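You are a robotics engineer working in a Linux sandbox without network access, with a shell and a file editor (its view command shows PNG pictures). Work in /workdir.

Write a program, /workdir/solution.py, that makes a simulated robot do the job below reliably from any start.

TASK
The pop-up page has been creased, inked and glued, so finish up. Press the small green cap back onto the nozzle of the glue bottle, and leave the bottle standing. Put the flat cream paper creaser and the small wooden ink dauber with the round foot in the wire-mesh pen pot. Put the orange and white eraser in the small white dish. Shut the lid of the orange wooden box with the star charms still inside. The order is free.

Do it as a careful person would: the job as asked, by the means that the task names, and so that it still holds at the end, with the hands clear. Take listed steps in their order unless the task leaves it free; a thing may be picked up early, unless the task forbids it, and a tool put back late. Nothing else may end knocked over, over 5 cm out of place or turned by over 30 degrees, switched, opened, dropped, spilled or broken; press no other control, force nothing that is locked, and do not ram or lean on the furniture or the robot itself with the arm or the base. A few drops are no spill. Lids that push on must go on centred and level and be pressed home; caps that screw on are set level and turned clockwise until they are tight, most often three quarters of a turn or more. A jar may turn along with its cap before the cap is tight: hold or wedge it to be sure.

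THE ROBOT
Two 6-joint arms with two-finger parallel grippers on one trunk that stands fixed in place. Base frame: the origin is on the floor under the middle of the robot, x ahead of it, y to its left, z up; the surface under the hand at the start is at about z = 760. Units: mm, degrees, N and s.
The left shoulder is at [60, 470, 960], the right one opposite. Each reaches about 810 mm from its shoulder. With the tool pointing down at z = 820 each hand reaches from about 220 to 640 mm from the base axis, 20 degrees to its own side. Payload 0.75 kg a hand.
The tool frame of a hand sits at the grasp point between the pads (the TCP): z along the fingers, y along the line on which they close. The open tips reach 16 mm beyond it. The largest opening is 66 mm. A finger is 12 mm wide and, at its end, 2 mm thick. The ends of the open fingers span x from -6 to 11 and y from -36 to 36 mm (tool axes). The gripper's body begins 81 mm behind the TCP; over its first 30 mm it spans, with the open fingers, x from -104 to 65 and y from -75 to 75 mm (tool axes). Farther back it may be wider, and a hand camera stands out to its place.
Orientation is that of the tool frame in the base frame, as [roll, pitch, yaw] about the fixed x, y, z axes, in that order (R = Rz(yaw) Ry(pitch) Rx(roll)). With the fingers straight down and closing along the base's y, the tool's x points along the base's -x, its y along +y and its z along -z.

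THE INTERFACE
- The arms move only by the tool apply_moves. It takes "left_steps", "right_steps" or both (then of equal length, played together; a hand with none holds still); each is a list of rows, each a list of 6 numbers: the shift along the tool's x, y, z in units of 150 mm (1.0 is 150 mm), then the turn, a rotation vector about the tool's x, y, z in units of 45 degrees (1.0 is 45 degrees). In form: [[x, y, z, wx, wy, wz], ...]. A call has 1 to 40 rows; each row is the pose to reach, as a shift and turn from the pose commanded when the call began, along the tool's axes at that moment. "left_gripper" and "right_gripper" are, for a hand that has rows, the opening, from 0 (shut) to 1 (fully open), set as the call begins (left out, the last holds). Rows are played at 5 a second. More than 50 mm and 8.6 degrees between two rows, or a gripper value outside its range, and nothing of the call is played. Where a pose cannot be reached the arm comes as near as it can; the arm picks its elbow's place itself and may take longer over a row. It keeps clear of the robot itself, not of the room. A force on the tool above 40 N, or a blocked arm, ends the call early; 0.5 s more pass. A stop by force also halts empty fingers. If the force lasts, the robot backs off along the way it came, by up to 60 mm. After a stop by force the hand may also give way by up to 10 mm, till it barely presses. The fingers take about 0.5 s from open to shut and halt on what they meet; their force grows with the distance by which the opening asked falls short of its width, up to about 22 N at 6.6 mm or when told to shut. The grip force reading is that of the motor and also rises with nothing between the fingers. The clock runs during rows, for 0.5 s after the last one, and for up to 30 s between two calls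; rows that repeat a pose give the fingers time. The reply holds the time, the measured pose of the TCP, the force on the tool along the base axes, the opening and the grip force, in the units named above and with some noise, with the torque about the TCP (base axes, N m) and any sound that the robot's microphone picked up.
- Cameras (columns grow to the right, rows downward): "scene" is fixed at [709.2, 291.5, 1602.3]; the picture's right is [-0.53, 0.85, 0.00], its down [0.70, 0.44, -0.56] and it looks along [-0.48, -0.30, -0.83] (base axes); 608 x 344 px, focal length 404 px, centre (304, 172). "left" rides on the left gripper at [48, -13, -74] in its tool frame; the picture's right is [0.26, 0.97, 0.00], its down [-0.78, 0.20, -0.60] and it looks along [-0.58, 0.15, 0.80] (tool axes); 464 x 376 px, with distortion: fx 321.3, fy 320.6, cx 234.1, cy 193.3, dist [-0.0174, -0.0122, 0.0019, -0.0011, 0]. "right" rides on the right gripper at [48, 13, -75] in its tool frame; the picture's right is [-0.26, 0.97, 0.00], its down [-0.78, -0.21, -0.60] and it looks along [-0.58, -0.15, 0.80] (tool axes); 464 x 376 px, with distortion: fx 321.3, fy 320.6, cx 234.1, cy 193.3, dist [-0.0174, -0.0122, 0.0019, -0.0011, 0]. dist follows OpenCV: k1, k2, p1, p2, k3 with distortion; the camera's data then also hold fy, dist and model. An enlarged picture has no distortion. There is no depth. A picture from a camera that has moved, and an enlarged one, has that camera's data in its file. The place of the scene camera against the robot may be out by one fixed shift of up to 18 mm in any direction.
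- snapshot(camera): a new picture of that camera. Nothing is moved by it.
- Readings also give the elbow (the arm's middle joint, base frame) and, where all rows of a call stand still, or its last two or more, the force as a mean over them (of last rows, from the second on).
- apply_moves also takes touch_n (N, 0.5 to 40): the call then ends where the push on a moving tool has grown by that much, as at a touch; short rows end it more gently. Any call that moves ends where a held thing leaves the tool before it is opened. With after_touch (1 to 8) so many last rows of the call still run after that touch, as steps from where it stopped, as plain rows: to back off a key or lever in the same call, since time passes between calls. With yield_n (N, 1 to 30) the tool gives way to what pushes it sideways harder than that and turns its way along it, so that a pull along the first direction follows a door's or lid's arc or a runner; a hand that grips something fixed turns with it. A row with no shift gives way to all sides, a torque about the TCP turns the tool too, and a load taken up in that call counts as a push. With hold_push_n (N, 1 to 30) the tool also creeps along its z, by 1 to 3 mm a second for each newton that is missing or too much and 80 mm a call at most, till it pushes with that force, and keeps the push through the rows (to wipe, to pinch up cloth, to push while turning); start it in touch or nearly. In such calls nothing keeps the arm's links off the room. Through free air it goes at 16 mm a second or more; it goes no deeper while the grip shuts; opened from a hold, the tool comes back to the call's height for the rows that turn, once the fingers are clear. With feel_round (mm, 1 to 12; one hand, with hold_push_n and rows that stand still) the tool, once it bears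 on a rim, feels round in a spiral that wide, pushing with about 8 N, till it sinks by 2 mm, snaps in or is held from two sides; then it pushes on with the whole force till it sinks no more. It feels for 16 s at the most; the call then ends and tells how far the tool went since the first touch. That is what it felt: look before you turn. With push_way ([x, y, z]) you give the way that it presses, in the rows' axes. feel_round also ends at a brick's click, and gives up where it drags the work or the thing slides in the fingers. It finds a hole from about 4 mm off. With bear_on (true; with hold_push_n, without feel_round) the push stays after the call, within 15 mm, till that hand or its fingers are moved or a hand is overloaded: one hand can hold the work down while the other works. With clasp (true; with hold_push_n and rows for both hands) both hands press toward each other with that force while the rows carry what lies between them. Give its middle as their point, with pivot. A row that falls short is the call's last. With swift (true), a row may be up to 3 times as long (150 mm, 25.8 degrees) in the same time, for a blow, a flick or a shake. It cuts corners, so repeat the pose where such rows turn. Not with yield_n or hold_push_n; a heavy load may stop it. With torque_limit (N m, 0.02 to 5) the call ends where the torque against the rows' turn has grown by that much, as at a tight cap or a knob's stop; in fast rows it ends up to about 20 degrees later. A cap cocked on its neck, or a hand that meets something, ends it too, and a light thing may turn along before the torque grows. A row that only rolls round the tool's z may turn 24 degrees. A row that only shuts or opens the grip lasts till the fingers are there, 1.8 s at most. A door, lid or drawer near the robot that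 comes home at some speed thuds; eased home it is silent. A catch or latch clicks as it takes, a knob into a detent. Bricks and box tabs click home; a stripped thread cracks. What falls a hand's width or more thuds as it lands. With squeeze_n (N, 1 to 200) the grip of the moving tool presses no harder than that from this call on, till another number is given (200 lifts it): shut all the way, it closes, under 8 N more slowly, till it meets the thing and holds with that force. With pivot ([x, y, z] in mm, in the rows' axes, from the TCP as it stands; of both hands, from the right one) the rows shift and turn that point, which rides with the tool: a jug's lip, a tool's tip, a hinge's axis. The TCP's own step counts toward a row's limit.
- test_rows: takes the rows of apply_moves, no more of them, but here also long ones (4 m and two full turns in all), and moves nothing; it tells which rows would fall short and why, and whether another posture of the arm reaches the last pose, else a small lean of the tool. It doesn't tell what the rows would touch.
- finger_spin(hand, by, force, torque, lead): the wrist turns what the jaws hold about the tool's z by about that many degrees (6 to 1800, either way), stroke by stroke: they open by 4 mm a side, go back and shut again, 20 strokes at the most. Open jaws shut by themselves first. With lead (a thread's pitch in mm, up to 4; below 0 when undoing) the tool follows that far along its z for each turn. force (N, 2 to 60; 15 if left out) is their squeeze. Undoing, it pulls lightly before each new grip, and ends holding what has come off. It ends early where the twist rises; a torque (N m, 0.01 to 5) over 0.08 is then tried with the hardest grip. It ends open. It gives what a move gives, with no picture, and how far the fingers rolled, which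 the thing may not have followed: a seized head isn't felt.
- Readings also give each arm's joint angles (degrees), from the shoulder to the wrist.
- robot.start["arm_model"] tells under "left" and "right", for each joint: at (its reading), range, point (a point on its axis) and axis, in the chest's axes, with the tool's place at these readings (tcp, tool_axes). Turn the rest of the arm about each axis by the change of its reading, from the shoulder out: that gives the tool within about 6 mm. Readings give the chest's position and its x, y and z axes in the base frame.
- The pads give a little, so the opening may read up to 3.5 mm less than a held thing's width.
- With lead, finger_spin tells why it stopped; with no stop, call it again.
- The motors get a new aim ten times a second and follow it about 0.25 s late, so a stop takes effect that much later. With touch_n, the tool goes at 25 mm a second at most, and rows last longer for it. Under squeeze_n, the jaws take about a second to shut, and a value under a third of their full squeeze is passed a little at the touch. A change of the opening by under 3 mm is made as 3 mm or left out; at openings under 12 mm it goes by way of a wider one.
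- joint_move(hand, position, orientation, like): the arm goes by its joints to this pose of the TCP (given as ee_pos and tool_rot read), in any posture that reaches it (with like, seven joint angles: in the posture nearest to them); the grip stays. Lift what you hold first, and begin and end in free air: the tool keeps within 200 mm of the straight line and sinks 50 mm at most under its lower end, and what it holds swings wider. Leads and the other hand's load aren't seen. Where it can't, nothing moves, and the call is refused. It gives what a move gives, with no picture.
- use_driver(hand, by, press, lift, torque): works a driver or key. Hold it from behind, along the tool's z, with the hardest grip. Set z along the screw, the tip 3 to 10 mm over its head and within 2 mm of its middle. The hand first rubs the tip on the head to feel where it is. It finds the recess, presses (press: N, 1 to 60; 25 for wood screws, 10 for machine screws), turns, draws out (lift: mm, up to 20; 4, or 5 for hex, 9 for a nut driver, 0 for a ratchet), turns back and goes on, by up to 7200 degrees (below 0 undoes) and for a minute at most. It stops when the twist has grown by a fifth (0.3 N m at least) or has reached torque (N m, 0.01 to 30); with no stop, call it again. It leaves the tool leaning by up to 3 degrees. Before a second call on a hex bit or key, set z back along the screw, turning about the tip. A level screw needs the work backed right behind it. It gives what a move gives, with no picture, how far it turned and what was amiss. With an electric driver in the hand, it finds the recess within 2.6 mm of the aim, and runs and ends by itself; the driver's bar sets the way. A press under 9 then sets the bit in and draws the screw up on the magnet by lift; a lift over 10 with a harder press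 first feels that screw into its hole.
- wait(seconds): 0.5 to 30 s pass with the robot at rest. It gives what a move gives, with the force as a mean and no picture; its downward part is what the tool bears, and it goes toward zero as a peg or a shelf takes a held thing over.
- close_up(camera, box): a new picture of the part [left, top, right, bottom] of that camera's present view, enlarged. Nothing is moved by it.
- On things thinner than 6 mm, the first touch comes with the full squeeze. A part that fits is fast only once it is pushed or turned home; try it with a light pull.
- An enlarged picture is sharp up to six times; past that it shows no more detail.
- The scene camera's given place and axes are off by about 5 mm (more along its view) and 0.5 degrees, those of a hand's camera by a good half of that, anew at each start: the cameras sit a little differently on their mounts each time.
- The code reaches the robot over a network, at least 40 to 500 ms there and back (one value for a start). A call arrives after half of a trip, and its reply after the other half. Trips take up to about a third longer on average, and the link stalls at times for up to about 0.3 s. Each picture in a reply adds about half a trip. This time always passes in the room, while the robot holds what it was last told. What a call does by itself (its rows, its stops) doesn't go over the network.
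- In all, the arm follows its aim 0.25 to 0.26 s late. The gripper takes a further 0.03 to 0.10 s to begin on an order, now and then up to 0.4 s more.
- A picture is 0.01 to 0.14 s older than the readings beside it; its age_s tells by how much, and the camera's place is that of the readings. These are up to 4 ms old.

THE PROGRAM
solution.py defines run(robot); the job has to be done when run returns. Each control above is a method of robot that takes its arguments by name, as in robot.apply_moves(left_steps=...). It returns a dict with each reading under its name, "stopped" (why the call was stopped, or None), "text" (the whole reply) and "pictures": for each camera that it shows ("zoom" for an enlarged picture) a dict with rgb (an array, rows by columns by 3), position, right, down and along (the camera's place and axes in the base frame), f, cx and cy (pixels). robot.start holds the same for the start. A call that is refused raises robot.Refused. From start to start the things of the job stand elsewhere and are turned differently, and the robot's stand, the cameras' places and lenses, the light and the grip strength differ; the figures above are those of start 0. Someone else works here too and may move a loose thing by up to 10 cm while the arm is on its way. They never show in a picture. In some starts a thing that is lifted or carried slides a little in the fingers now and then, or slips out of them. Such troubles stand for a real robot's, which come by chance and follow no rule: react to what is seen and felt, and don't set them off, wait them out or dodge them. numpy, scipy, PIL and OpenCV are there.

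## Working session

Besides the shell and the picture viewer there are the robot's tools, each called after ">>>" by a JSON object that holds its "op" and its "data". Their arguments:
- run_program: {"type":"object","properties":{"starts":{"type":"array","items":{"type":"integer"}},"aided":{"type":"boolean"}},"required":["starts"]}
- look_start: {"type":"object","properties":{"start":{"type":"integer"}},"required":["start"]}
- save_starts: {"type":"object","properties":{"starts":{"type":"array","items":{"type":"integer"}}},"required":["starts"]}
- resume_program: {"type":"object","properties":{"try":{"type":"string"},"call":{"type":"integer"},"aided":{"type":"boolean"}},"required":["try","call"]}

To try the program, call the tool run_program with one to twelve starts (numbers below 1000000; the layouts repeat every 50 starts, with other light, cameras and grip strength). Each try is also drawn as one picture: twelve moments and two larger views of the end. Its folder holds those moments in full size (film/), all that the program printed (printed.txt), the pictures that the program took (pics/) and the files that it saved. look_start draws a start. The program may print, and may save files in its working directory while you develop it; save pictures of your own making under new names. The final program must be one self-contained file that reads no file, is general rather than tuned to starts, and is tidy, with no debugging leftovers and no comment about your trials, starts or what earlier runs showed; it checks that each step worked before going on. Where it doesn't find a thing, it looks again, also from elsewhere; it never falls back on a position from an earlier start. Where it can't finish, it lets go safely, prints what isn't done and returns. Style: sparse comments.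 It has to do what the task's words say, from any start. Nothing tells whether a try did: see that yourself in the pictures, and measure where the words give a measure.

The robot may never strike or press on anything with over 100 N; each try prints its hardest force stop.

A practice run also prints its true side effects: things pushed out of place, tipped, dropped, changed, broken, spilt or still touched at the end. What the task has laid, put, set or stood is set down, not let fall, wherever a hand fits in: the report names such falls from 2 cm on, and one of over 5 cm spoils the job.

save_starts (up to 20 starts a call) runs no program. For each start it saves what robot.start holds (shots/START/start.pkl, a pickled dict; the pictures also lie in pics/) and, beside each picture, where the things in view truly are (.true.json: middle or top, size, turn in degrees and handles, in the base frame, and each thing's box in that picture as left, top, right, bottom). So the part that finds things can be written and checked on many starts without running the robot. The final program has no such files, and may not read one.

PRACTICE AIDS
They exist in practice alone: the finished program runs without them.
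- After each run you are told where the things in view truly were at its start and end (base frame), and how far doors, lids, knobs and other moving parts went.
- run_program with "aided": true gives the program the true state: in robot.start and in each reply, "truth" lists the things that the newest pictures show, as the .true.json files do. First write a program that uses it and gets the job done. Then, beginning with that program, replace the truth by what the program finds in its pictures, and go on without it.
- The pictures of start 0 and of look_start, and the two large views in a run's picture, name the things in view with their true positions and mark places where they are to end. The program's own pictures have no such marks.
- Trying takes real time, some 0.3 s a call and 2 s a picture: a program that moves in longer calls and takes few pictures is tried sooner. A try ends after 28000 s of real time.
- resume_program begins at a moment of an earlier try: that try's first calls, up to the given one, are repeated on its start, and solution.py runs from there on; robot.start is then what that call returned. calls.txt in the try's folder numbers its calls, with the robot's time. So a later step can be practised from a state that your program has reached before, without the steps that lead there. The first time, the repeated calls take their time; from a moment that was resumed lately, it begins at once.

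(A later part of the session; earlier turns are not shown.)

```bash
cd /workdir && ls && cat dev/build.sh && wc -l solution.py
```

```text
dev
pics
runs
shots
solution.py
src
start0
#!/bin/sh
cd /workdir; cat src/*.py "$@" > solution.py; python3 -c "import ast;ast.parse(open('solution.py').read())"
1712 solution.py
```

```bash
cd /workdir && cat dev/ghost.py && cat dev/trace.py && cat dev/rep.sh
```

```text
# dev only: first aims at a place beside the container
import copy
_put = Job.put; FOOLED = set()
def put(self, arm, goal):
    t, W = goal.target, self.world
    if t is None or isinstance(goal, OnNozzle) or goal in FOOLED: return _put(self, arm, goal)
    FOOLED.add(goal); real = t.pose; W.things['ghost'] = copy.copy(t); plans = []
    for a in range(0, 360, 45):
        t.pose = shift(*(turn('z', a)[:2, 0] * (95 if t.name == 'dish' else 80))) @ real
        if W.bare[0] + 30 < t.pose[0, 3] < W.bare[1] - 25:
            plans.append((*optimise(lambda u: goal.cost(arm, u, arm.in_hand), goal.LOW, goal.HIGH), t.pose))
    del W.things['ghost']; t.pose = real
    if not plans or cheapest(plans)[0] > 40: log('PRINT no ghost place'); return _put(self, arm, goal)
    c, u, t.pose = cheapest(plans); way = goal.ways(arm, u[None], arm.in_hand)[0]
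    self.park(*(o for o in self.arms if o is not arm)); arm.travel(way[-1]); arm.way = way; arm.along(way[:STANDOFF - 1:-1])
    goal.insert(arm, way)
    t.pose = real; raise Trouble('UNDETECTED ' + t.name)
Job.put = put


# dev only: tracing
import pickle, time, traceback, resource
np.set_printoptions(suppress=True, precision=1, linewidth=190)
_log = open('trace.txt', 'w')
def log(*a): _print(*a, file=_log, flush=True)
_print = print
def print(*a): _print(*a); log('PRINT', *a)
TN = {'eraser':'eraser','dish':'trinket dish','bottle':'glue bottle','cap':'glue cap','dauber':'ink dauber','pot':'pen pot','creaser':'bone folder','box':'wooden trinket box'}
class Spy:
    def __init__(self, robot): self.robot = robot; self.start = robot.start; self.n = 0; self.last = robot.start; self.Refused = robot.Refused; self.truth = {}; SPY.append(self)
    def __getattr__(self, name):
        def call(**k):
            r = getattr(self.robot, name)(**k); self.n += 1
            for t in r.get('truth') or []:
                old = self.truth.get(t['name']); t['call'] = self.n; self.truth[t['name']] = t
                if old and t['name'] in TN.values() and norm(np.subtract(old['centre'], t['centre'])) > 4 and not any(a.load and TN[a.load.name] == t['name'] for a in ARMS):
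                    log('   MOVED', t['name'], old['centre'], '@%d' % old['call'], t['centre'], 't%d' % t['tilt'], '@%d' % self.n)
            if name != 'close_up':
                self.last = r
                extra = [l for l in r['text'].split('\n') if l and not any(l.startswith(p) for p in ('left_', 'right_', 'time_s', 'chest', 'truth', 'left joints allow', 'right joints allow', 'stops so far', 'stopped in'))]
                if r['stopped'] or any(l not in SEEN_LINES or 'heard' in l for l in extra):
                    SEEN_LINES.update(extra)
                    log('   call', self.n, name, r['stopped'], extra)
            return r
        return call
ARMS = []; SPY = []; SEEN_LINES = set()
def true(t):
    x = SPY[0].truth.get(TN[t.name])
    return 'true %s y%s t%s @%d' % (x['centre'], x['yaw'], x['tilt'], x['call']) if x else ''
def believed(t, pose):
    P = t.points; return '%s y%.0f t%.0f' % (carry(pose, (P.min(0) + P.max(0))[None]/2)[0], np.degrees(np.arctan2(pose[1, 0], pose[0, 0])), angle_between(pose[:3, 2], UP))
def say(arm, tag):
    r = arm.reply
    log('#%d' % arm.robot.n, tag, 't%.0f' % r['time_s'], arm.side, 'tip', carry(arm.pose, FINGERTIPS[None])[0], 'F', arm.reading('wrist_force'), 'w', arm.width)
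def wrap(cls, name, after):
    f = getattr(cls, name)
    def g(self, *a, **k):
        r = f(self, *a, **k); after(self, r, *a); return r
    setattr(cls, name, g)
wrap(World, 'identify', lambda W, r, t, *a: log('identify', t.name, r, None if t.pose is None else believed(t, t.pose), '%.2f' % t.fit, getattr(t, 'angle', ''), true(t)))
wrap(World, 'calibrate', lambda W, r: log('calibrated; bare', W.bare, 'call', SPY[0].n, 'links', len(W.calibration.links), W.calibration.errors))
wrap(World, 'measure_lid', lambda W, r, V: (log('lid', W.things['box'].angle, SPY[0].truth.get('trinket box lid')), len(V) < 5 and dump('lid', W.things['box'], W.things['box'].pose, V)))
wrap(Job, 'plan_pick', lambda J, r, goal, *a: log('plan', goal.thing.name, type(goal).__name__, '%.1f' % r[0], r[1].arm.side, r[2]))
wrap(Job, 'pick', lambda J, arm, *a: say(arm, 'picked'))
wrap(Job, 'approach', lambda J, way, arm, t, w, cost, u: log('   approach', u, 'cost %.1f' % cost(u[None])[0], 'q', arm.solve(way[0]).round(), 'tilt %.0f' % tilt_of(way[0])))
wrap(Job, 'put', lambda J, r, arm, goal: (say(arm, 'put'), log('   at', believed(goal.thing, goal.thing.pose))))
wrap(Hand, 'grip', lambda arm, r, *a: say(arm, 'grip %.0f' % a[0]))
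wrap(Goal, 'coloured_area', lambda g, r, *a: log('   area', a[0], r))
for G in (InDish, StandingInPot, LeaningInPot, OnNozzle): wrap(G, 'reached', lambda g, r, V: (log('reached', g.thing.name, r, true(g.thing), '|', true(g.target)), dump('check', g.thing, g.thing.pose, V, g.target.pose)))
_dump = open('views.pkl', 'wb')
def dump(tag, t, pose, views, tool=None):
    pickle.dump(dict(tag=tag, name=t.name, pose=pose, rest=t.rest, fit=t.fit, tool=tool, call=SPY[0].n, truth=dict(SPY[0].truth),
                     views=[dict(rgb=v.rgb, f=v.f, centre=v.centre, size=v.size, pose=v.pose, wood=v.camera.wood, cam=v.camera.name) for v in views]), _dump); _dump.flush()
_track = World.track
def track(self, t, views):
    p = t.pose; r = _track(self, t, views); d = place(t.pose) - place(p)
    log('   track', t.name, r, d, 'fit %.2f/%.2f' % (fit_of(t.parts, t.pose, views), t.fit), 'call', SPY[0].n, believed(t, t.pose), true(t))
    dump('track', t, t.pose, views)
    return r
World.track = track
_cp = World.check_places
def cp(self, views, ignored):
    P = {t: t.pose for t in self.things.values()}; _cp(self, views, ignored)
    for t, p in P.items():
        if t.pose is not p: log('   RELOCATED', t.name, place(t.pose) - place(p), 'fit %.2f/%.2f' % (fit_of(t.parts, t.pose, views), t.fit), 'call', SPY[0].n, believed(t, t.pose), true(t)); dump('moved', t, t.pose, views)
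World.check_places = cp
_pics = World.pictures
def pics(self, *a): LAST[:] = V = _pics(self, *a); return V
World.pictures = pics; LAST = []
_insp = World.inspect_load
def insp(self, arm):
    h = arm.in_hand; _insp(self, arm); t = arm.load; f = lambda h: fit_of(t.shaded_parts, arm.pose @ h, LAST)
    log('   slid', as_vector(inverse(h) @ arm.in_hand), 'fit %.2f>%.2f' % (f(h), f(arm.in_hand)), 'call', arm.robot.n, believed(t, arm.pose @ arm.in_hand), true(t)); dump('load', t, arm.pose @ arm.in_hand, LAST, (arm.pose, h))
World.inspect_load = insp
_inc = Calibration.include
def inc(self, view):
    arm = view.camera.arm; p = arm.pose; n = len(self.links); _inc(self, view)
    log('   include', len(self.links[-1][1]) if len(self.links) > n else 0, carry(arm.pose, FINGERTIPS[None])[0] - carry(p, FINGERTIPS[None])[0])
Calibration.include = inc
_run = run
def run(robot):
    t0 = time.time()
    try: _run(Spy(robot))
    except Exception: log(traceback.format_exc()); raise
    finally: log('END t%.0f' % SPY[0].last['time_s'], 'calls', SPY[0].n, 'real %.0f' % (time.time() - t0), 'cpu %.0f' % time.process_time(), 'MB', resource.getrusage(0).ru_maxrss // 1024)

_moves = open('moves.pkl', 'wb'); _play = Arm.play
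def play(self, commands, **k):
    m, c = self.motors.copy(), self.command.copy(); r = _play(self, commands, **k); import sys
    pickle.dump(dict(side=self.side, m0=m, c0=c, m1=self.motors.copy(), c1=self.command.copy(), rows=np.array(commands), by=sys._getframe(1).f_code.co_name, off=self.offsets.copy(), call=SPY[0].n, F=self.reading('wrist_force'), stopped=r, wanted=sys._getframe(1).f_locals.get('wanted')), _moves); _moves.flush()
    return r
Arm.play = play

_sink = Arm.sink
def sink(self, p, h):
    r = _sink(self, p, h); log('   sink to %.1f' % h, carry(self.pose, p[None])[0], 'F', self.reading('wrist_force')); return r
Arm.sink = sink
_press = Arm.press
def press(self, pose, p, forces, enough=lambda: False):
    rows = []
    def e():
        r = enough()
        if not r or not rows or rows[-1][-1] != '!': rows.append('%s F%.0f%s' % ((carry(self.pose, p[None])[0] - carry(pose, p[None])[0]).round(1).tolist(), self.reading('wrist_force')[2], '!' if r else ''))
        return r
    _press(self, pose, p, forces, e); log('   press', ' '.join(rows), 'snapped', self.snapped, 'z %.1f' % self.height(p))
Arm.press = press
wrap(Hand, '__init__', lambda arm, r, *a: ARMS.append(arm))
_check = Hand.check
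def check(self, stopped):
    if stopped or (self.load and self.width < 2.5): say(self, 'STOP')
    _check(self, stopped)
Hand.check = check

_gone = World.is_gone
def gone(self, t, views):
    r = _gone(self, t, views)
    if LAST and views[0] is LAST[0]: log('   lastlook', t.name, r, 'sight %.2f' % agreement(t.parts, t.pose[None], views, 3)[1][0], 'ratio %.2f' % (refine(t.parts, t.pose, views, grains=FINE)[1] / t.fit)); dump('last', t, t.pose, views)
    return r
World.is_gone = gone
#!/bin/bash
# dev/rep.sh run_dirs: one compact block of notable events for each
for d in "$@"; do echo "== ${d#runs/} $(grep -h END $d/trace.txt | cut -c5-)"; grep -h "PRINT\|STOP\|stopped in\|False [0-9N\[t]\|Error\|RELOC\|MOVED \(trinket\|pen\|glue bottle\|wooden\)" $d/trace.txt | grep -v "snapped False\|All done" | cut -c1-${W:-150}; done
```

```bash
cd /workdir && dev/build.sh dev/trace.py dev/ghost.py && wc -l solution.py
```

```text
1853 solution.py
```

>>> {"op": "run_program", "data": {"starts": [51,52,54,62], "aided": true}}

```text
start 51: the program ran to its end; ended at 534 s after 311 calls; force stops 0; side effects: none; picture: runs/029_start51/film.png
truly, at the start (base frame, mm): eraser middle [342.0, -155.0, 766.0], turned 113.0 degrees; trinket dish middle [278.0, 53.0, 773.0], turned -103.0 degrees; glue bottle middle [449.0, -51.0, 845.0], turned -98.0 degrees; ink dauber middle [470.0, 372.0, 795.0], turned 62.0 degrees; pen pot middle [444.0, 143.0, 809.0], turned 158.0 degrees; trinket box lid middle [480.0, -180.0, 821.0], turned to 110.0 degrees (shut 0.0, open 110.0); bone folder middle [357.0, 369.0, 763.0], turned -174.0 degrees; star charm middle [422.0, -152.0, 765.0], turned -81.0 degrees; wooden trinket box middle [430.0, -180.0, 774.0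], turned -90.0 degrees; star charm middle [439.0, -181.0, 765.0], turned -61.0 degrees; star charm middle [423.0, -210.0, 765.0], turned -41.0 degrees; glue cap middle [450.0, 20.0, 771.0], turned -90.0 degrees; kelp sticker middle [543.0, -104.0, 774.0], its own corners [[529.0, -75.0, 774.0], [529.0, -132.0, 774.0], [557.0, -132.0, 774.0], [557.0, -75.0, 774.0]], 100% lying open; fair winds sticker middle [576.0, -104.0, 774.0], its own corners [[564.0, -75.0, 774.0], [564.0, -132.0, 774.0], [588.0, -132.0, 774.0], [588.0, -75.0, 774.0]], 100% lying open; starfish sticker middle [571.0, -42.0, 774.0], its own corners [[551.0, -16.0, 774.0], [551.0, -68.0, 774.0], [601.0, -68.0, 774.0], [601.0, -16.0, 774.0]], 100% lying open; kelp chipboard shape middle [550.0, 40.0, 775.0], turned -90.0 degrees
truly, at the end (base frame, mm): eraser middle [278.0, 53.0, 773.0], turned 86.0 degrees; trinket dish middle [278.0, 53.0, 773.0], turned -103.0 degrees; glue bottle middle [449.0, -51.0, 845.0], turned -98.0 degrees; ink dauber middle [438.0, 143.0, 799.0], turned 111.0 degrees; pen pot middle [444.0, 143.0, 809.0], turned 159.0 degrees; trinket box lid middle [429.0, -180.0, 791.0], turned to -0.0 degrees (shut 0.0, open 110.0); bone folder middle [457.0, 151.0, 828.0], turned 92.0 degrees
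truly, parts that move: trinket box lid turns from 0 (shut) to 110 (open) degrees: 110 at the start, -0 to 110 on the way, -0 at the end; journal cover turns from 0 (shut) to 190 (open) degrees: -0 at the start, -0 to -0 on the way, -0 at the end; first journal insert turns from 0 (shut) to 180 (open) degrees: -0 at the start, -0 to -0 on the way, -0 at the end; second journal insert turns from 0 (shut) to 175 (open) degrees: -0 at the start, -0 to -0 on the way, -0 at the end; stapler arm turns from 0 (shut) to 7 (open) degrees: -0 at the start, -0 to -0 on the way, -0 at the end; third journal insert turns from 0 (shut) to 160 (open) degrees: -0 at the start, -0 to -0 on the way, -0 at the end
Setback: the dish has been moved.
Setback: something has shifted.
Setback: the pot has been moved.
Setback: something has shifted.
Setback: the pot has been moved.
Setback: the way is not free.
All done.

start 52: the program ran to its end; ended at 720 s after 380 calls; force stops 0; side effects: none; picture: runs/029_start52/film.png
truly, at the start (base frame, mm): eraser middle [393.0, -95.0, 766.0], turned 62.0 degrees; trinket dish middle [344.0, 36.0, 773.0], turned 152.0 degrees; glue bottle middle [525.0, -89.0, 845.0], turned 49.0 degrees; ink dauber middle [521.0, 352.0, 795.0], turned 74.0 degrees; pen pot middle [489.0, 90.0, 809.0], turned 95.0 degrees; trinket box lid middle [530.0, -180.0, 821.0], turned to 110.0 degrees (shut 0.0, open 110.0); bone folder middle [369.0, 200.0, 763.0], turned 176.0 degrees; star charm middle [472.0, -152.0, 765.0], turned -81.0 degrees; wooden trinket box middle [480.0, -180.0, 774.0], turned -90.0 degrees; star charm middle [489.0, -181.0, 765.0], turned -61.0 degrees; star charm middle [473.0, -210.0, 765.0], turned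 -41.0 degrees; glue cap middle [500.0, 20.0, 771.0], turned -90.0 degrees; sailing boat chipboard shape middle [598.0, 83.0, 775.0], turned -90.0 degrees; kelp sticker middle [593.0, -104.0, 774.0], its own corners [[579.0, -75.0, 774.0], [579.0, -132.0, 774.0], [607.0, -132.0, 774.0], [607.0, -75.0, 774.0]], 100% lying open; kelp chipboard shape middle [600.0, 39.0, 775.0], turned -90.0 degrees; seahorse chipboard shape middle [610.0, 149.0, 775.0], turned -90.0 degrees
truly, at the end (base frame, mm): eraser middle [344.0, 36.0, 771.0], turned 60.0 degrees; trinket dish middle [344.0, 36.0, 773.0], turned 152.0 degrees; glue bottle middle [525.0, -89.0, 845.0], turned 49.0 degrees; ink dauber middle [509.0, 80.0, 800.0], turned 85.0 degrees; pen pot middle [490.0, 90.0, 809.0], turned 95.0 degrees; trinket box lid middle [479.0, -180.0, 791.0], turned to -0.0 degrees (shut 0.0, open 110.0); bone folder middle [499.0, 90.0, 826.0], turned -15.0 degrees
truly, parts that move: trinket box lid turns from 0 (shut) to 110 (open) degrees: 110 at the start, -0 to 110 on the way, -0 at the end; journal cover turns from 0 (shut) to 190 (open) degrees: -0 at the start, -0 to -0 on the way, -0 at the end; first journal insert turns from 0 (shut) to 180 (open) degrees: -0 at the start, -0 to -0 on the way, -0 at the end; second journal insert turns from 0 (shut) to 175 (open) degrees: -0 at the start, -0 to -0 on the way, -0 at the end; third journal insert turns from 0 (shut) to 160 (open) degrees: -0 at the start, -0 to -0 on the way, -0 at the end; stapler arm turns from 0 (shut) to 7 (open) degrees: -0 at the start, -0 to -0 on the way, -0 at the end
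Setback: the fingers missed the eraser.
Setback: the dish has been moved.
Setback: something has shifted.
Setback: the pot has been moved.
Setback: the way is not free.
Setback: the pot has been moved.
Setback: the way is not free.
All done.

start 54: the program ran to its end; ended at 594 s after 375 calls; force stops 0; side effects: none; picture: runs/029_start54/film.png
truly, at the start (base frame, mm): eraser middle [295.0, -124.0, 766.0], turned -172.0 degrees; trinket dish middle [323.0, 27.0, 773.0], turned -175.0 degrees; glue bottle middle [462.0, -125.0, 845.0], turned -30.0 degrees; ink dauber middle [413.0, 314.0, 795.0], turned -38.0 degrees; pen pot middle [434.0, 185.0, 809.0], turned 111.0 degrees; trinket box lid middle [480.0, -230.0, 821.0], turned to 110.0 degrees (shut 0.0, open 110.0); bone folder middle [306.0, 246.0, 763.0], turned -88.0 degrees; star charm middle [422.0, -202.0, 765.0], turned -81.0 degrees; wooden trinket box middle [430.0, -230.0, 774.0], turned -90.0 degrees; glue cap middle [450.0, -30.0, 771.0], turned -90.0 degrees; star charm middle [439.0, -231.0, 765.0], turned -61.0 degrees; star charm middle [423.0, -260.0, 765.0], turned -41.0 degrees; kelp sticker middle [543.0, -154.0, 774.0], its own corners [[529.0, -125.0, 774.0], [529.0, -182.0, 774.0], [557.0, -182.0, 774.0], [557.0, -125.0, 774.0]], 100% lying open; starfish sticker middle [571.0, -92.0, 774.0], its own corners [[551.0, -66.0, 774.0], [551.0, -118.0, 774.0], [601.0, -118.0, 774.0], [601.0, -66.0, 774.0]], 100% lying open; kelp chipboard shape middle [550.0, -10.0, 775.0], turned -90.0 degrees; fair winds sticker middle [576.0, -154.0, 774.0], its own corners [[564.0, -125.0, 774.0], [564.0, -182.0, 774.0], [588.0, -182.0, 774.0], [588.0, -125.0, 774.0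]], 100% lying open
truly, at the end (base frame, mm): eraser middle [323.0, 27.0, 771.0], turned 78.0 degrees; trinket dish middle [323.0, 27.0, 773.0], turned -175.0 degrees; glue bottle middle [462.0, -125.0, 845.0], turned -30.0 degrees; pen pot middle [433.0, 184.0, 809.0], turned 111.0 degrees; trinket box lid middle [429.0, -230.0, 791.0], turned to -0.0 degrees (shut 0.0, open 110.0); bone folder middle [426.0, 180.0, 827.0], turned -128.0 degrees; wooden trinket box middle [429.0, -230.0, 774.0], turned -90.0 degrees
truly, parts that move: trinket box lid turns from 0 (shut) to 110 (open) degrees: 110 at the start, -0 to 110 on the way, -0 at the end; journal cover turns from 0 (shut) to 190 (open) degrees: -0 at the start, -0 to -0 on the way, -0 at the end; first journal insert turns from 0 (shut) to 180 (open) degrees: -0 at the start, -0 to -0 on the way, -0 at the end; second journal insert turns from 0 (shut) to 175 (open) degrees: -0 at the start, -0 to -0 on the way, -0 at the end; third journal insert turns from 0 (shut) to 160 (open) degrees: -0 at the start, -0 to -0 on the way, -0 at the end; stapler arm turns from 0 (shut) to 7 (open) degrees: -0 at the start, -0 to -0 on the way, -0 at the end
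Setback: something has shifted.
Setback: the box is not where it was.
Setback: the dish has been moved.
Setback: something has shifted.
Setback: the pot has been moved.
Setback: something has shifted.
Setback: the pot has been moved.
Setback: the way is not free.
All done.

start 62: the program ran to its end; ended at 585 s after 323 calls; force stops 0; side effects: none; picture: runs/029_start62/film.png
truly, at the start (base frame, mm): eraser middle [334.0, -170.0, 766.0], turned -123.0 degrees; trinket dish middle [369.0, -27.0, 773.0], turned 98.0 degrees; glue bottle middle [421.0, -129.0, 845.0], turned 74.0 degrees; ink dauber middle [458.0, 229.0, 795.0], turned -86.0 degrees; pen pot middle [432.0, 113.0, 809.0], turned -123.0 degrees; trinket box lid middle [480.0, -280.0, 821.0], turned to 110.0 degrees (shut 0.0, open 110.0); bone folder middle [256.0, 40.0, 763.0], turned -89.0 degrees; star charm middle [422.0, -252.0, 765.0], turned -81.0 degrees; wooden trinket box middle [430.0, -280.0, 774.0], turned -90.0 degrees; star charm middle [439.0, -281.0, 765.0], turned -61.0 degrees; star charm middle [423.0, -310.0, 765.0], turned -41.0 degrees; glue cap middle [450.0, -80.0, 771.0], turned -90.0 degrees; kelp sticker middle [543.0, -204.0, 774.0], its own corners [[529.0, -175.0, 774.0], [529.0, -232.0, 774.0], [557.0, -232.0, 774.0], [557.0, -175.0, 774.0]], 100% lying open; fair winds sticker middle [576.0, -204.0, 774.0], its own corners [[564.0, -175.0, 774.0], [564.0, -232.0, 774.0], [588.0, -232.0, 774.0], [588.0, -175.0, 774.0]], 100% lying open; sailing boat chipboard shape middle [548.0, -17.0, 775.0], turned -90.0 degrees; seahorse chipboard shape middle [560.0, 49.0, 775.0], turned -90.0 degrees
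truly, at the end (base frame, mm): eraser middle [369.0, -27.0, 773.0], turned -87.0 degrees; trinket dish middle [369.0, -27.0, 773.0], turned 98.0 degrees; glue bottle middle [421.0, -129.0, 845.0], turned 74.0 degrees; ink dauber middle [426.0, 112.0, 800.0], turned 88.0 degrees; pen pot middle [431.0, 114.0, 809.0], turned -123.0 degrees; trinket box lid middle [430.0, -280.0, 791.0], turned to -0.0 degrees (shut 0.0, open 110.0); bone folder middle [444.0, 111.0, 828.0], turned -74.0 degrees; wooden trinket box middle [430.0, -280.0, 774.0], turned -90.0 degrees; glue cap middle [421.0, -129.0, 922.0], turned -38.0 degrees
truly, parts that move: trinket box lid turns from 0 (shut) to 110 (open) degrees: 110 at the start, -0 to 110 on the way, -0 at the end; journal cover turns from 0 (shut) to 190 (open) degrees: -0 at the start, -0 to -0 on the way, -0 at the end; first journal insert turns from 0 (shut) to 180 (open) degrees: -0 at the start, -0 to -0 on the way, -0 at the end; second journal insert turns from 0 (shut) to 175 (open) degrees: -0 at the start, -0 to -0 on the way, -0 at the end; third journal insert turns from 0 (shut) to 160 (open) degrees: -0 at the start, -0 to -0 on the way, -0 at the end
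Setback: the dish has been moved.
Setback: something has shifted.
Setback: the pot has been moved.
Setback: something has shifted.
Setback: the pot has been moved.
Setback: the way is not free.
All done.
```

```bash
cd /workdir && for d in runs/029_start5{1,2,4} runs/029_start62; do echo == $d; grep -h "lastlook\|PRINT\|MOVED\|RELOC\|reached" $d/trace.txt | cut -c1-170; done
```

```text
== runs/029_start51
   lastlook dish True sight 1.52 ratio 0.01
PRINT Setback: the dish has been moved.
PRINT Setback: something has shifted.
   lastlook dish False sight 1.59 ratio 0.58
reached eraser True true [278.0, 53.0, 773.0] y86.0 t0 @153 | true [278.0, 53.0, 773.0] y-103.0 t0 @153
   MOVED glue cap [451.0, -55.0, 923.0] @197 [450.0, -50.0, 922.0] t1 @198
reached cap True true [449.0, -51.0, 922.0] y-142.0 t0 @203 | true [449.0, -51.0, 845.0] y-98.0 t0 @205
   lastlook pot True sight 1.46 ratio 0.05
PRINT Setback: the pot has been moved.
PRINT Setback: something has shifted.
   lastlook pot False sight 1.50 ratio 0.75
reached dauber True true [443.0, 144.0, 799.0] y111.0 t0 @255 | true [444.0, 143.0, 809.0] y159.0 t0 @255
   MOVED bone folder [357.0, 369.0, 763.0] @274 [357.0, 377.0, 764.0] t2 @275
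   lastlook pot True sight 1.51 ratio 0.04
PRINT Setback: the pot has been moved.
PRINT Setback: the way is not free.
   lastlook pot False sight 1.33 ratio 0.72
   MOVED bone folder [463.0, 138.0, 842.0] @303 [464.0, 142.0, 839.0] t90 @304
   MOVED ink dauber [443.0, 144.0, 799.0] @304 [438.0, 143.0, 799.0] t0 @305
   MOVED bone folder [464.0, 142.0, 839.0] @304 [457.0, 151.0, 828.0] t66 @305
reached creaser True true [457.0, 151.0, 828.0] y92.0 t66 @311 | true [444.0, 143.0, 809.0] y159.0 t0 @311
PRINT All done.
== runs/029_start52
   MOVED eraser [393.0, -95.0, 766.0] @110 [313.0, -99.0, 766.0] t0 @111
PRINT Setback: the fingers missed the eraser.
reached eraser False true [313.0, -99.0, 766.0] y60.0 t0 @128 | true [344.0, 36.0, 773.0] y152.0 t0 @128
   lastlook dish True sight 1.32 ratio 0.01
PRINT Setback: the dish has been moved.
PRINT Setback: something has shifted.
   lastlook dish False sight 1.61 ratio 0.53
reached eraser True true [344.0, 36.0, 771.0] y60.0 t3 @214 | true [344.0, 36.0, 773.0] y152.0 t0 @214
reached cap True true [525.0, -89.0, 922.0] y-64.0 t0 @266 | true [525.0, -89.0, 845.0] y49.0 t0 @268
   lastlook pot True sight 1.47 ratio 0.08
PRINT Setback: the pot has been moved.
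PRINT Setback: the way is not free.
   lastlook pot False sight 1.42 ratio 0.73
reached dauber True true [495.0, 87.0, 799.0] y83.0 t0 @326 | true [490.0, 90.0, 809.0] y95.0 t0 @326
   lastlook pot True sight 1.00 ratio 0.04
PRINT Setback: the pot has been moved.
PRINT Setback: the way is not free.
   lastlook pot False sight 1.00 ratio 0.79
   MOVED ink dauber [495.0, 87.0, 799.0] @372 [509.0, 80.0, 800.0] t6 @373
   MOVED bone folder [471.0, 95.0, 839.0] @372 [499.0, 90.0, 826.0] t55 @373
reached creaser True true [499.0, 90.0, 826.0] y-15.0 t55 @380 | true [490.0, 90.0, 809.0] y95.0 t0 @380
PRINT All done.
== runs/029_start54
PRINT Setback: something has shifted.
PRINT Setback: the box is not where it was.
   lastlook dish True sight 1.08 ratio 0.00
PRINT Setback: the dish has been moved.
PRINT Setback: something has shifted.
   lastlook dish False sight 1.07 ratio 0.51
reached eraser True true [323.0, 27.0, 771.0] y78.0 t7 @222 | true [323.0, 27.0, 773.0] y-175.0 t0 @222
reached cap True true [462.0, -125.0, 922.0] y-136.0 t0 @272 | true [462.0, -125.0, 845.0] y-30.0 t0 @272
   lastlook pot True sight 1.61 ratio 0.04
PRINT Setback: the pot has been moved.
PRINT Setback: something has shifted.
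   lastlook pot False sight 1.64 ratio 0.74
reached dauber True true [433.0, 183.0, 799.0] y-150.0 t0 @322 | true [434.0, 185.0, 809.0] y111.0 t0 @322
   lastlook pot True sight 1.12 ratio 0.03
PRINT Setback: the pot has been moved.
PRINT Setback: the way is not free.
   lastlook pot False sight 0.73 ratio 0.64
   MOVED ink dauber [433.0, 183.0, 799.0] @367 [422.0, 167.0, 800.0] t3 @368
   MOVED bone folder [444.0, 202.0, 841.0] @367 [426.0, 180.0, 827.0] t58 @368
reached creaser True true [426.0, 180.0, 827.0] y-128.0 t58 @375 | true [433.0, 184.0, 809.0] y111.0 t0 @375
PRINT All done.
== runs/029_start62
   lastlook dish True sight 1.42 ratio 0.01
PRINT Setback: the dish has been moved.
PRINT Setback: something has shifted.
   lastlook dish False sight 1.65 ratio 0.54
reached eraser True true [369.0, -27.0, 773.0] y-87.0 t2 @157 | true [369.0, -27.0, 773.0] y98.0 t0 @157
reached cap True true [421.0, -129.0, 922.0] y-38.0 t0 @205 | true [421.0, -129.0, 845.0] y74.0 t0 @205
   lastlook pot True sight 1.43 ratio 0.06
PRINT Setback: the pot has been moved.
PRINT Setback: something has shifted.
   lastlook pot False sight 1.55 ratio 0.76
reached dauber True true [430.0, 113.0, 799.0] y88.0 t0 @262 | true [431.0, 114.0, 809.0] y-123.0 t0 @262
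   lastlook pot True sight 1.33 ratio 0.08
PRINT Setback: the pot has been moved.
PRINT Setback: the way is not free.
   lastlook pot False sight 1.37 ratio 0.66
   MOVED ink dauber [430.0, 113.0, 799.0] @316 [426.0, 112.0, 800.0] t2 @317
   MOVED bone folder [452.0, 123.0, 839.0] @316 [444.0, 111.0, 828.0] t72 @317
reached creaser True true [444.0, 111.0, 828.0] y-74.0 t72 @323 | true [431.0, 114.0, 809.0] y-123.0 t0 @323
PRINT All done.
```

```bash
cd /workdir && cat src/70_job.py
```

```text
# ---------------------------------------------------------------- the job

class Hand(Arm):
    """An arm that knows what it holds, and how to move over the table."""

    load = in_hand = way = None

    def check(self, stopped):
        if self.load and self.width < 2.5:
            name, self.load = self.load.name, None
            raise Trouble(f'the {name} slipped out of the fingers')
        if stopped:
            raise Trouble(f'the arm stopped: {stopped}')

    def lifted(self, poses):
        bottom = lowest(poses, hand_spheres(self, OPENING))
        if self.load:
            bottom = np.minimum(bottom, lowest(poses @ self.in_hand, thing_spheres(self.load)))
        return lifted(self, poses, bottom)

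    def travel(self, target):
        """Goes from one pose high over the table to another."""
        path = subdivide(np.array([self.joints, self.solve(target)]), 12)
        if np.abs(path[-1] - path[0]).max() > 3:
            raised = self.solve(self.lifted(self.forward(path)))
            raised += 360 * np.round((path - raised) / 360)
            self.check(self.follow(np.clip(raised, *(self.limits + self.offsets[:, None] + [-4, 4]).T)[1:], 36))

    def go_to(self, x, y, z, heading, tilt):
        self.travel(shift(x, self.sign * y, z) @ aim(self.sign * heading, tilt))

    def along(self, way, step=20.0):
        self.check(self.follow(np.vstack([self.line(end, start) for start, end in zip([self.pose, *way], way)]), step))

    def arrive(self, target, sideways=1.0, vertical=3.0):
        self.settle(carry(target, FINGERTIPS[None])[0], FINGERTIPS, np.array([sideways, sideways, vertical]))

    def press_home(self, contact, point, depth, force):
        """Brings a point of the tool straight down on its place at the contact pose, and presses until something snaps."""
        goal = carry(contact, point[None])[0]
        # Sinking follows an arc about the shoulder, which is to pass over the goal at half the depth.
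        outward = goal - self.shoulder
        self.settle(self.shoulder + unit(outward + depth * UP) * norm(outward + depth / 2 * UP), point, np.array([0.7, 0.7, 4]))
        for height in (9, -7):
            self.check(self.sink(point, goal[2] + height))
            if not -4 < self.height(point) - goal[2] < max(height, 1) + 4.5:
                raise Trouble('the hand came down beside its aim')
        touch = self.height(point)
        self.press(contact, point, range(4, force + 1, 2), lambda: self.snapped or self.height(point) < touch - 4)

    def rise(self):
        """Goes back to a safe height by the way that it came."""
        if self.way is not None:
            higher = self.way[self.way[:, 2, 3] > self.pose[2, 3] + 3]
            if len(higher):
                self.along(higher, 15)
        if self.lifted(self.pose)[2, 3] > self.pose[2, 3] + 8:
            self.along([self.lifted(self.pose)])
        self.way = None
        self.anchor()


class Job:
    def __init__(self, robot):
        self.refusal = robot.Refused
        self.arms = [Hand(robot, side) for side in ('left', 'right')]
        self.world = World(robot, self.arms)
        self.things = self.world.things

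    def attempt(self, step, *arguments):
        """Whether the step succeeded within a few tries."""
        for _ in range(8):
            try:
                for arm in self.arms:
                    arm.rise()
                step(*arguments)
                return True
            except (Trouble, self.refusal, ValueError, cv2.error) as trouble:
                print(f'Setback: {trouble}.')
        return False

    def look_around(self):
        views = self.world.calibrate()
        for thing in self.things.values():
            self.world.identify(thing, views)
        for view in views:
            view.levels.clear()

    def holder(self, thing):
        return next((arm for arm in self.arms if arm.load is thing), None)

    def locate(self, thing):
        if thing.pose is None and not self.holder(thing):
            self.free_hands()
            if not self.world.look_for(thing):
                raise Trouble(f'the {thing.name} is nowhere to be seen')

    def require_way(self, thing, cost):
        """Where there seems to be no way to a thing, it or its neighbours may have been misjudged."""
        if cost >= IMPOSSIBLE:
            self.world.look_for(thing)
            raise Trouble(f'there is no free way to the {thing.name}')

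    def free_hands(self):
        for arm in self.arms:
            if arm.load:
                self.put(arm, Aside(arm.load, self.world))
                arm.rise()

    def park(self, *arms):
        for arm in arms:
            arm.go_to(*PARKING)

    def approach(self, arm, target, ways, cost, numbers):
        """Brings the hand to the standoff of the way that the numbers give, looking before each stage."""

        def plan():
            if cost(numbers[None])[0] >= IMPOSSIBLE:
                raise Trouble('the way is not free')
            return ways(numbers[None])[0]

        way = plan()
        self.park(*(other for other in self.arms if other is not arm))
        arm.travel(way[-1])
        for last in (False, True):
            seen = self.world.watch(arm, target)
            if last and not seen:
                target.pose = None
                raise Trouble(f'the {target.name} is not where it was')
            if last and arm.load:
                self.world.inspect_load(arm)
            before, way = way, plan()
            if np.abs(as_vector(inverse(before[0]) @ way[0])).max() > 14:
                raise Trouble('something has shifted')
            arm.way = way
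            arm.along(way[STANDOFF:STANDOFF + 1] if last else way[:STANDOFF - 1:-1])
        return way

    def reach_for(self, target, moves):
        """Brings the shut fingers to the standoff of the cheapest of the moves. Returns that move, its numbers and its way."""
        self.free_hands()
        cost, numbers, move = cheapest((*optimise(move.cost, move.LOW, move.HIGH), move) for move in moves)
        self.require_way(target, cost)
        move.arm.grip(0)
        return move, numbers, self.approach(move.arm, target, move.ways, move.cost, numbers)

    def shut_box(self):
        box = self.things['box']
        self.locate(box)
        if box.angle > Box.SHUT:
            stroke, numbers, way = self.reach_for(box, [LidStroke(arm, box, self.world) for arm in self.arms])
            arm = stroke.arm
            arm.along(way[STANDOFF - 1::-1], 12)
            arm.way = None
            arm.along(stroke.arcs(numbers[None])[0, -2::-1], 8)
            arm.press(arm.pose, FINGERTIPS, [4, 8])
            arm.rise()
            self.world.measure_lid(self.world.inspect(arm, place(box.pose) + 30 * UP, 180))
        if box.angle > Box.SHUT:
            raise Trouble('the lid is still open')

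    def plan_pick(self, goal):
        """The cost, the grasps and the numbers of the best grasp, of either hand, from which the goal can be reached."""

        def plan(arm, play):
            def cost(numbers):
                in_hand = inverse(grasps.poses(numbers[:, :4])[0]) @ goal.thing.pose
                return grasps.cost(numbers[:, :4]) + goal.cost(arm, numbers[:, 4:], in_hand)

            grasps = Grasps(arm, goal.thing, self.world, play)
            total, numbers = optimise(cost, grasps.LOW + goal.LOW, grasps.HIGH + goal.HIGH)
            return total, grasps, numbers[:4]

        plans = [plan(arm, 20) for arm in self.arms]
        if cheapest(plans)[0] > AWKWARD:
            plans += [plan(arm, 9) for arm in self.arms]
        return cheapest(plans)

    def pick(self, grasps, numbers):
        arm, thing = grasps.arm, grasps.thing
        arm.grip(grasps.opening)
        way = self.approach(arm, thing, grasps.ways, grasps.cost, numbers)
        arm.along(way[STANDOFF - 1:0:-1], 12)
        arm.arrive(way[1])
        arm.along(way[:1], 5)
        arm.arrive(way[0], 1.2, 1.6)
        arm.grip(0, rows=5)
        if abs(arm.width - thing.width + 1) > 5:
            arm.grip(grasps.opening)
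            thing.pose = None
            raise Trouble(f'the fingers missed the {thing.name}')
        in_hand = inverse(arm.pose) @ thing.pose
        off_centre = np.interp(numbers[3], [0, 1], carry(in_hand, thing.grips)[:, 1])
        arm.load, arm.in_hand, thing.pose = thing, shift(y=-off_centre) @ in_hand, None
        arm.rise()
        return arm

    def put(self, arm, goal):
        def cost(numbers):
            return goal.cost(arm, numbers, arm.in_hand)

        thing, (_, numbers) = arm.load, optimise(cost, goal.LOW, goal.HIGH)
        way = self.approach(arm, goal.target, lambda numbers: goal.ways(arm, numbers, arm.in_hand), cost, numbers)
        goal.insert(arm, way)
        thing.pose, thing.loose, arm.load = arm.pose @ arm.in_hand, goal.target is None, None
        if thing.loose:
            thing.rest, thing.pose = thing.rests[0], goal.poses(numbers[None])[0][0]
        arm.grip(arm.width + goal.RELEASE, rows=5)
        arm.along(way[1:STANDOFF + 1], 10)

    def take(self, goal):
        """Picks the goal's thing up, by way of a free spot if it lies awkwardly. Returns the arm that holds it."""
        self.free_hands()
        cost, *grasp = self.plan_pick(goal)
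        if cost > AWKWARD:
            detour, *first_grasp = self.plan_pick(Aside(goal.thing, self.world))
            if detour < min(cost - AWKWARD / 2, IMPOSSIBLE):
                self.pick(*first_grasp)
                self.free_hands()
                cost, *grasp = self.plan_pick(goal)
        self.require_way(goal.thing, cost)
        return self.pick(*grasp)

    def transfer(self, goal):
        thing = goal.thing
        self.locate(goal.target)
        arm = self.holder(thing)
        if goal.done or (thing.pose is None and arm is None and self.verify(goal)):
            return
        self.locate(thing)
        if arm is None or optimise(lambda numbers: goal.cost(arm, numbers, arm.in_hand), goal.LOW, goal.HIGH)[0] >= IMPOSSIBLE:
            arm = self.take(goal)
        self.put(arm, goal)
        arm.rise()
        if not self.verify(goal):
            raise Trouble(f'the {thing.name} is not in its place')

    def verify(self, goal):
        """Whether a look shows the thing in its place; if not, it counts as lost."""
        self.free_hands()
        height, span, slant = goal.VIEW
        arm = min(self.arms, key=lambda arm: norm(place(arm.pose) - goal.target.middle))
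        self.park(*(other for other in self.arms if other is not arm))
        goal.thing.pose, goal.thing.loose = None, False
        views = self.world.inspect(arm, place(goal.target.pose) + height * UP, span, slant)
        goal.done = self.world.track(goal.target, views) and goal.reached(views)
        if not goal.done:
            goal.thing.pose = None
        return goal.done

    def cap_bottle(self, goal):
        """A tight cap slides in the fingers before it snaps on; the shut fingertips then press on its top."""
        self.transfer(goal)
        if not any(arm.snapped for arm in self.arms):
            pokes = [Poke(arm, goal.target, goal.SEAT + goal.thing.size, self.world) for arm in self.arms]
            poke, numbers, way = self.reach_for(goal.target, pokes)
            goal.done = False
            goal.thing.pose = None
            poke.arm.press_home(way[0], poke.edge(numbers[1]), poke.DEPTH, 30)
            poke.arm.rise()
            if not (self.verify(goal) and poke.arm.snapped):
                raise Trouble('the cap has not snapped on')

    def tasks(self):
        things, world = self.things, self.world
        return {
            'shut the lid of the box': (self.shut_box,),
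            'put the eraser in the dish': (self.transfer, InDish(things['eraser'], things['dish'], world)),
            'press the cap onto the bottle': (self.cap_bottle, OnNozzle(things['cap'], things['bottle'], world)),
            'put the dauber in the pen pot': (self.transfer, StandingInPot(things['dauber'], things['pot'], world)),
            'put the creaser in the pen pot': (self.transfer, LeaningInPot(things['creaser'], things['pot'], world)),
        }


def run(robot):
    job = Job(robot)
    tasks = job.tasks()
    if job.attempt(job.look_around):
        for _ in range(2):
            tasks = {name: task for name, task in tasks.items() if not job.attempt(*task)}
    job.attempt(job.free_hands)
    job.attempt(job.park, *job.arms)
    print('Not done: ' + '; '.join(tasks) + '.' if tasks else 'All done.')
```

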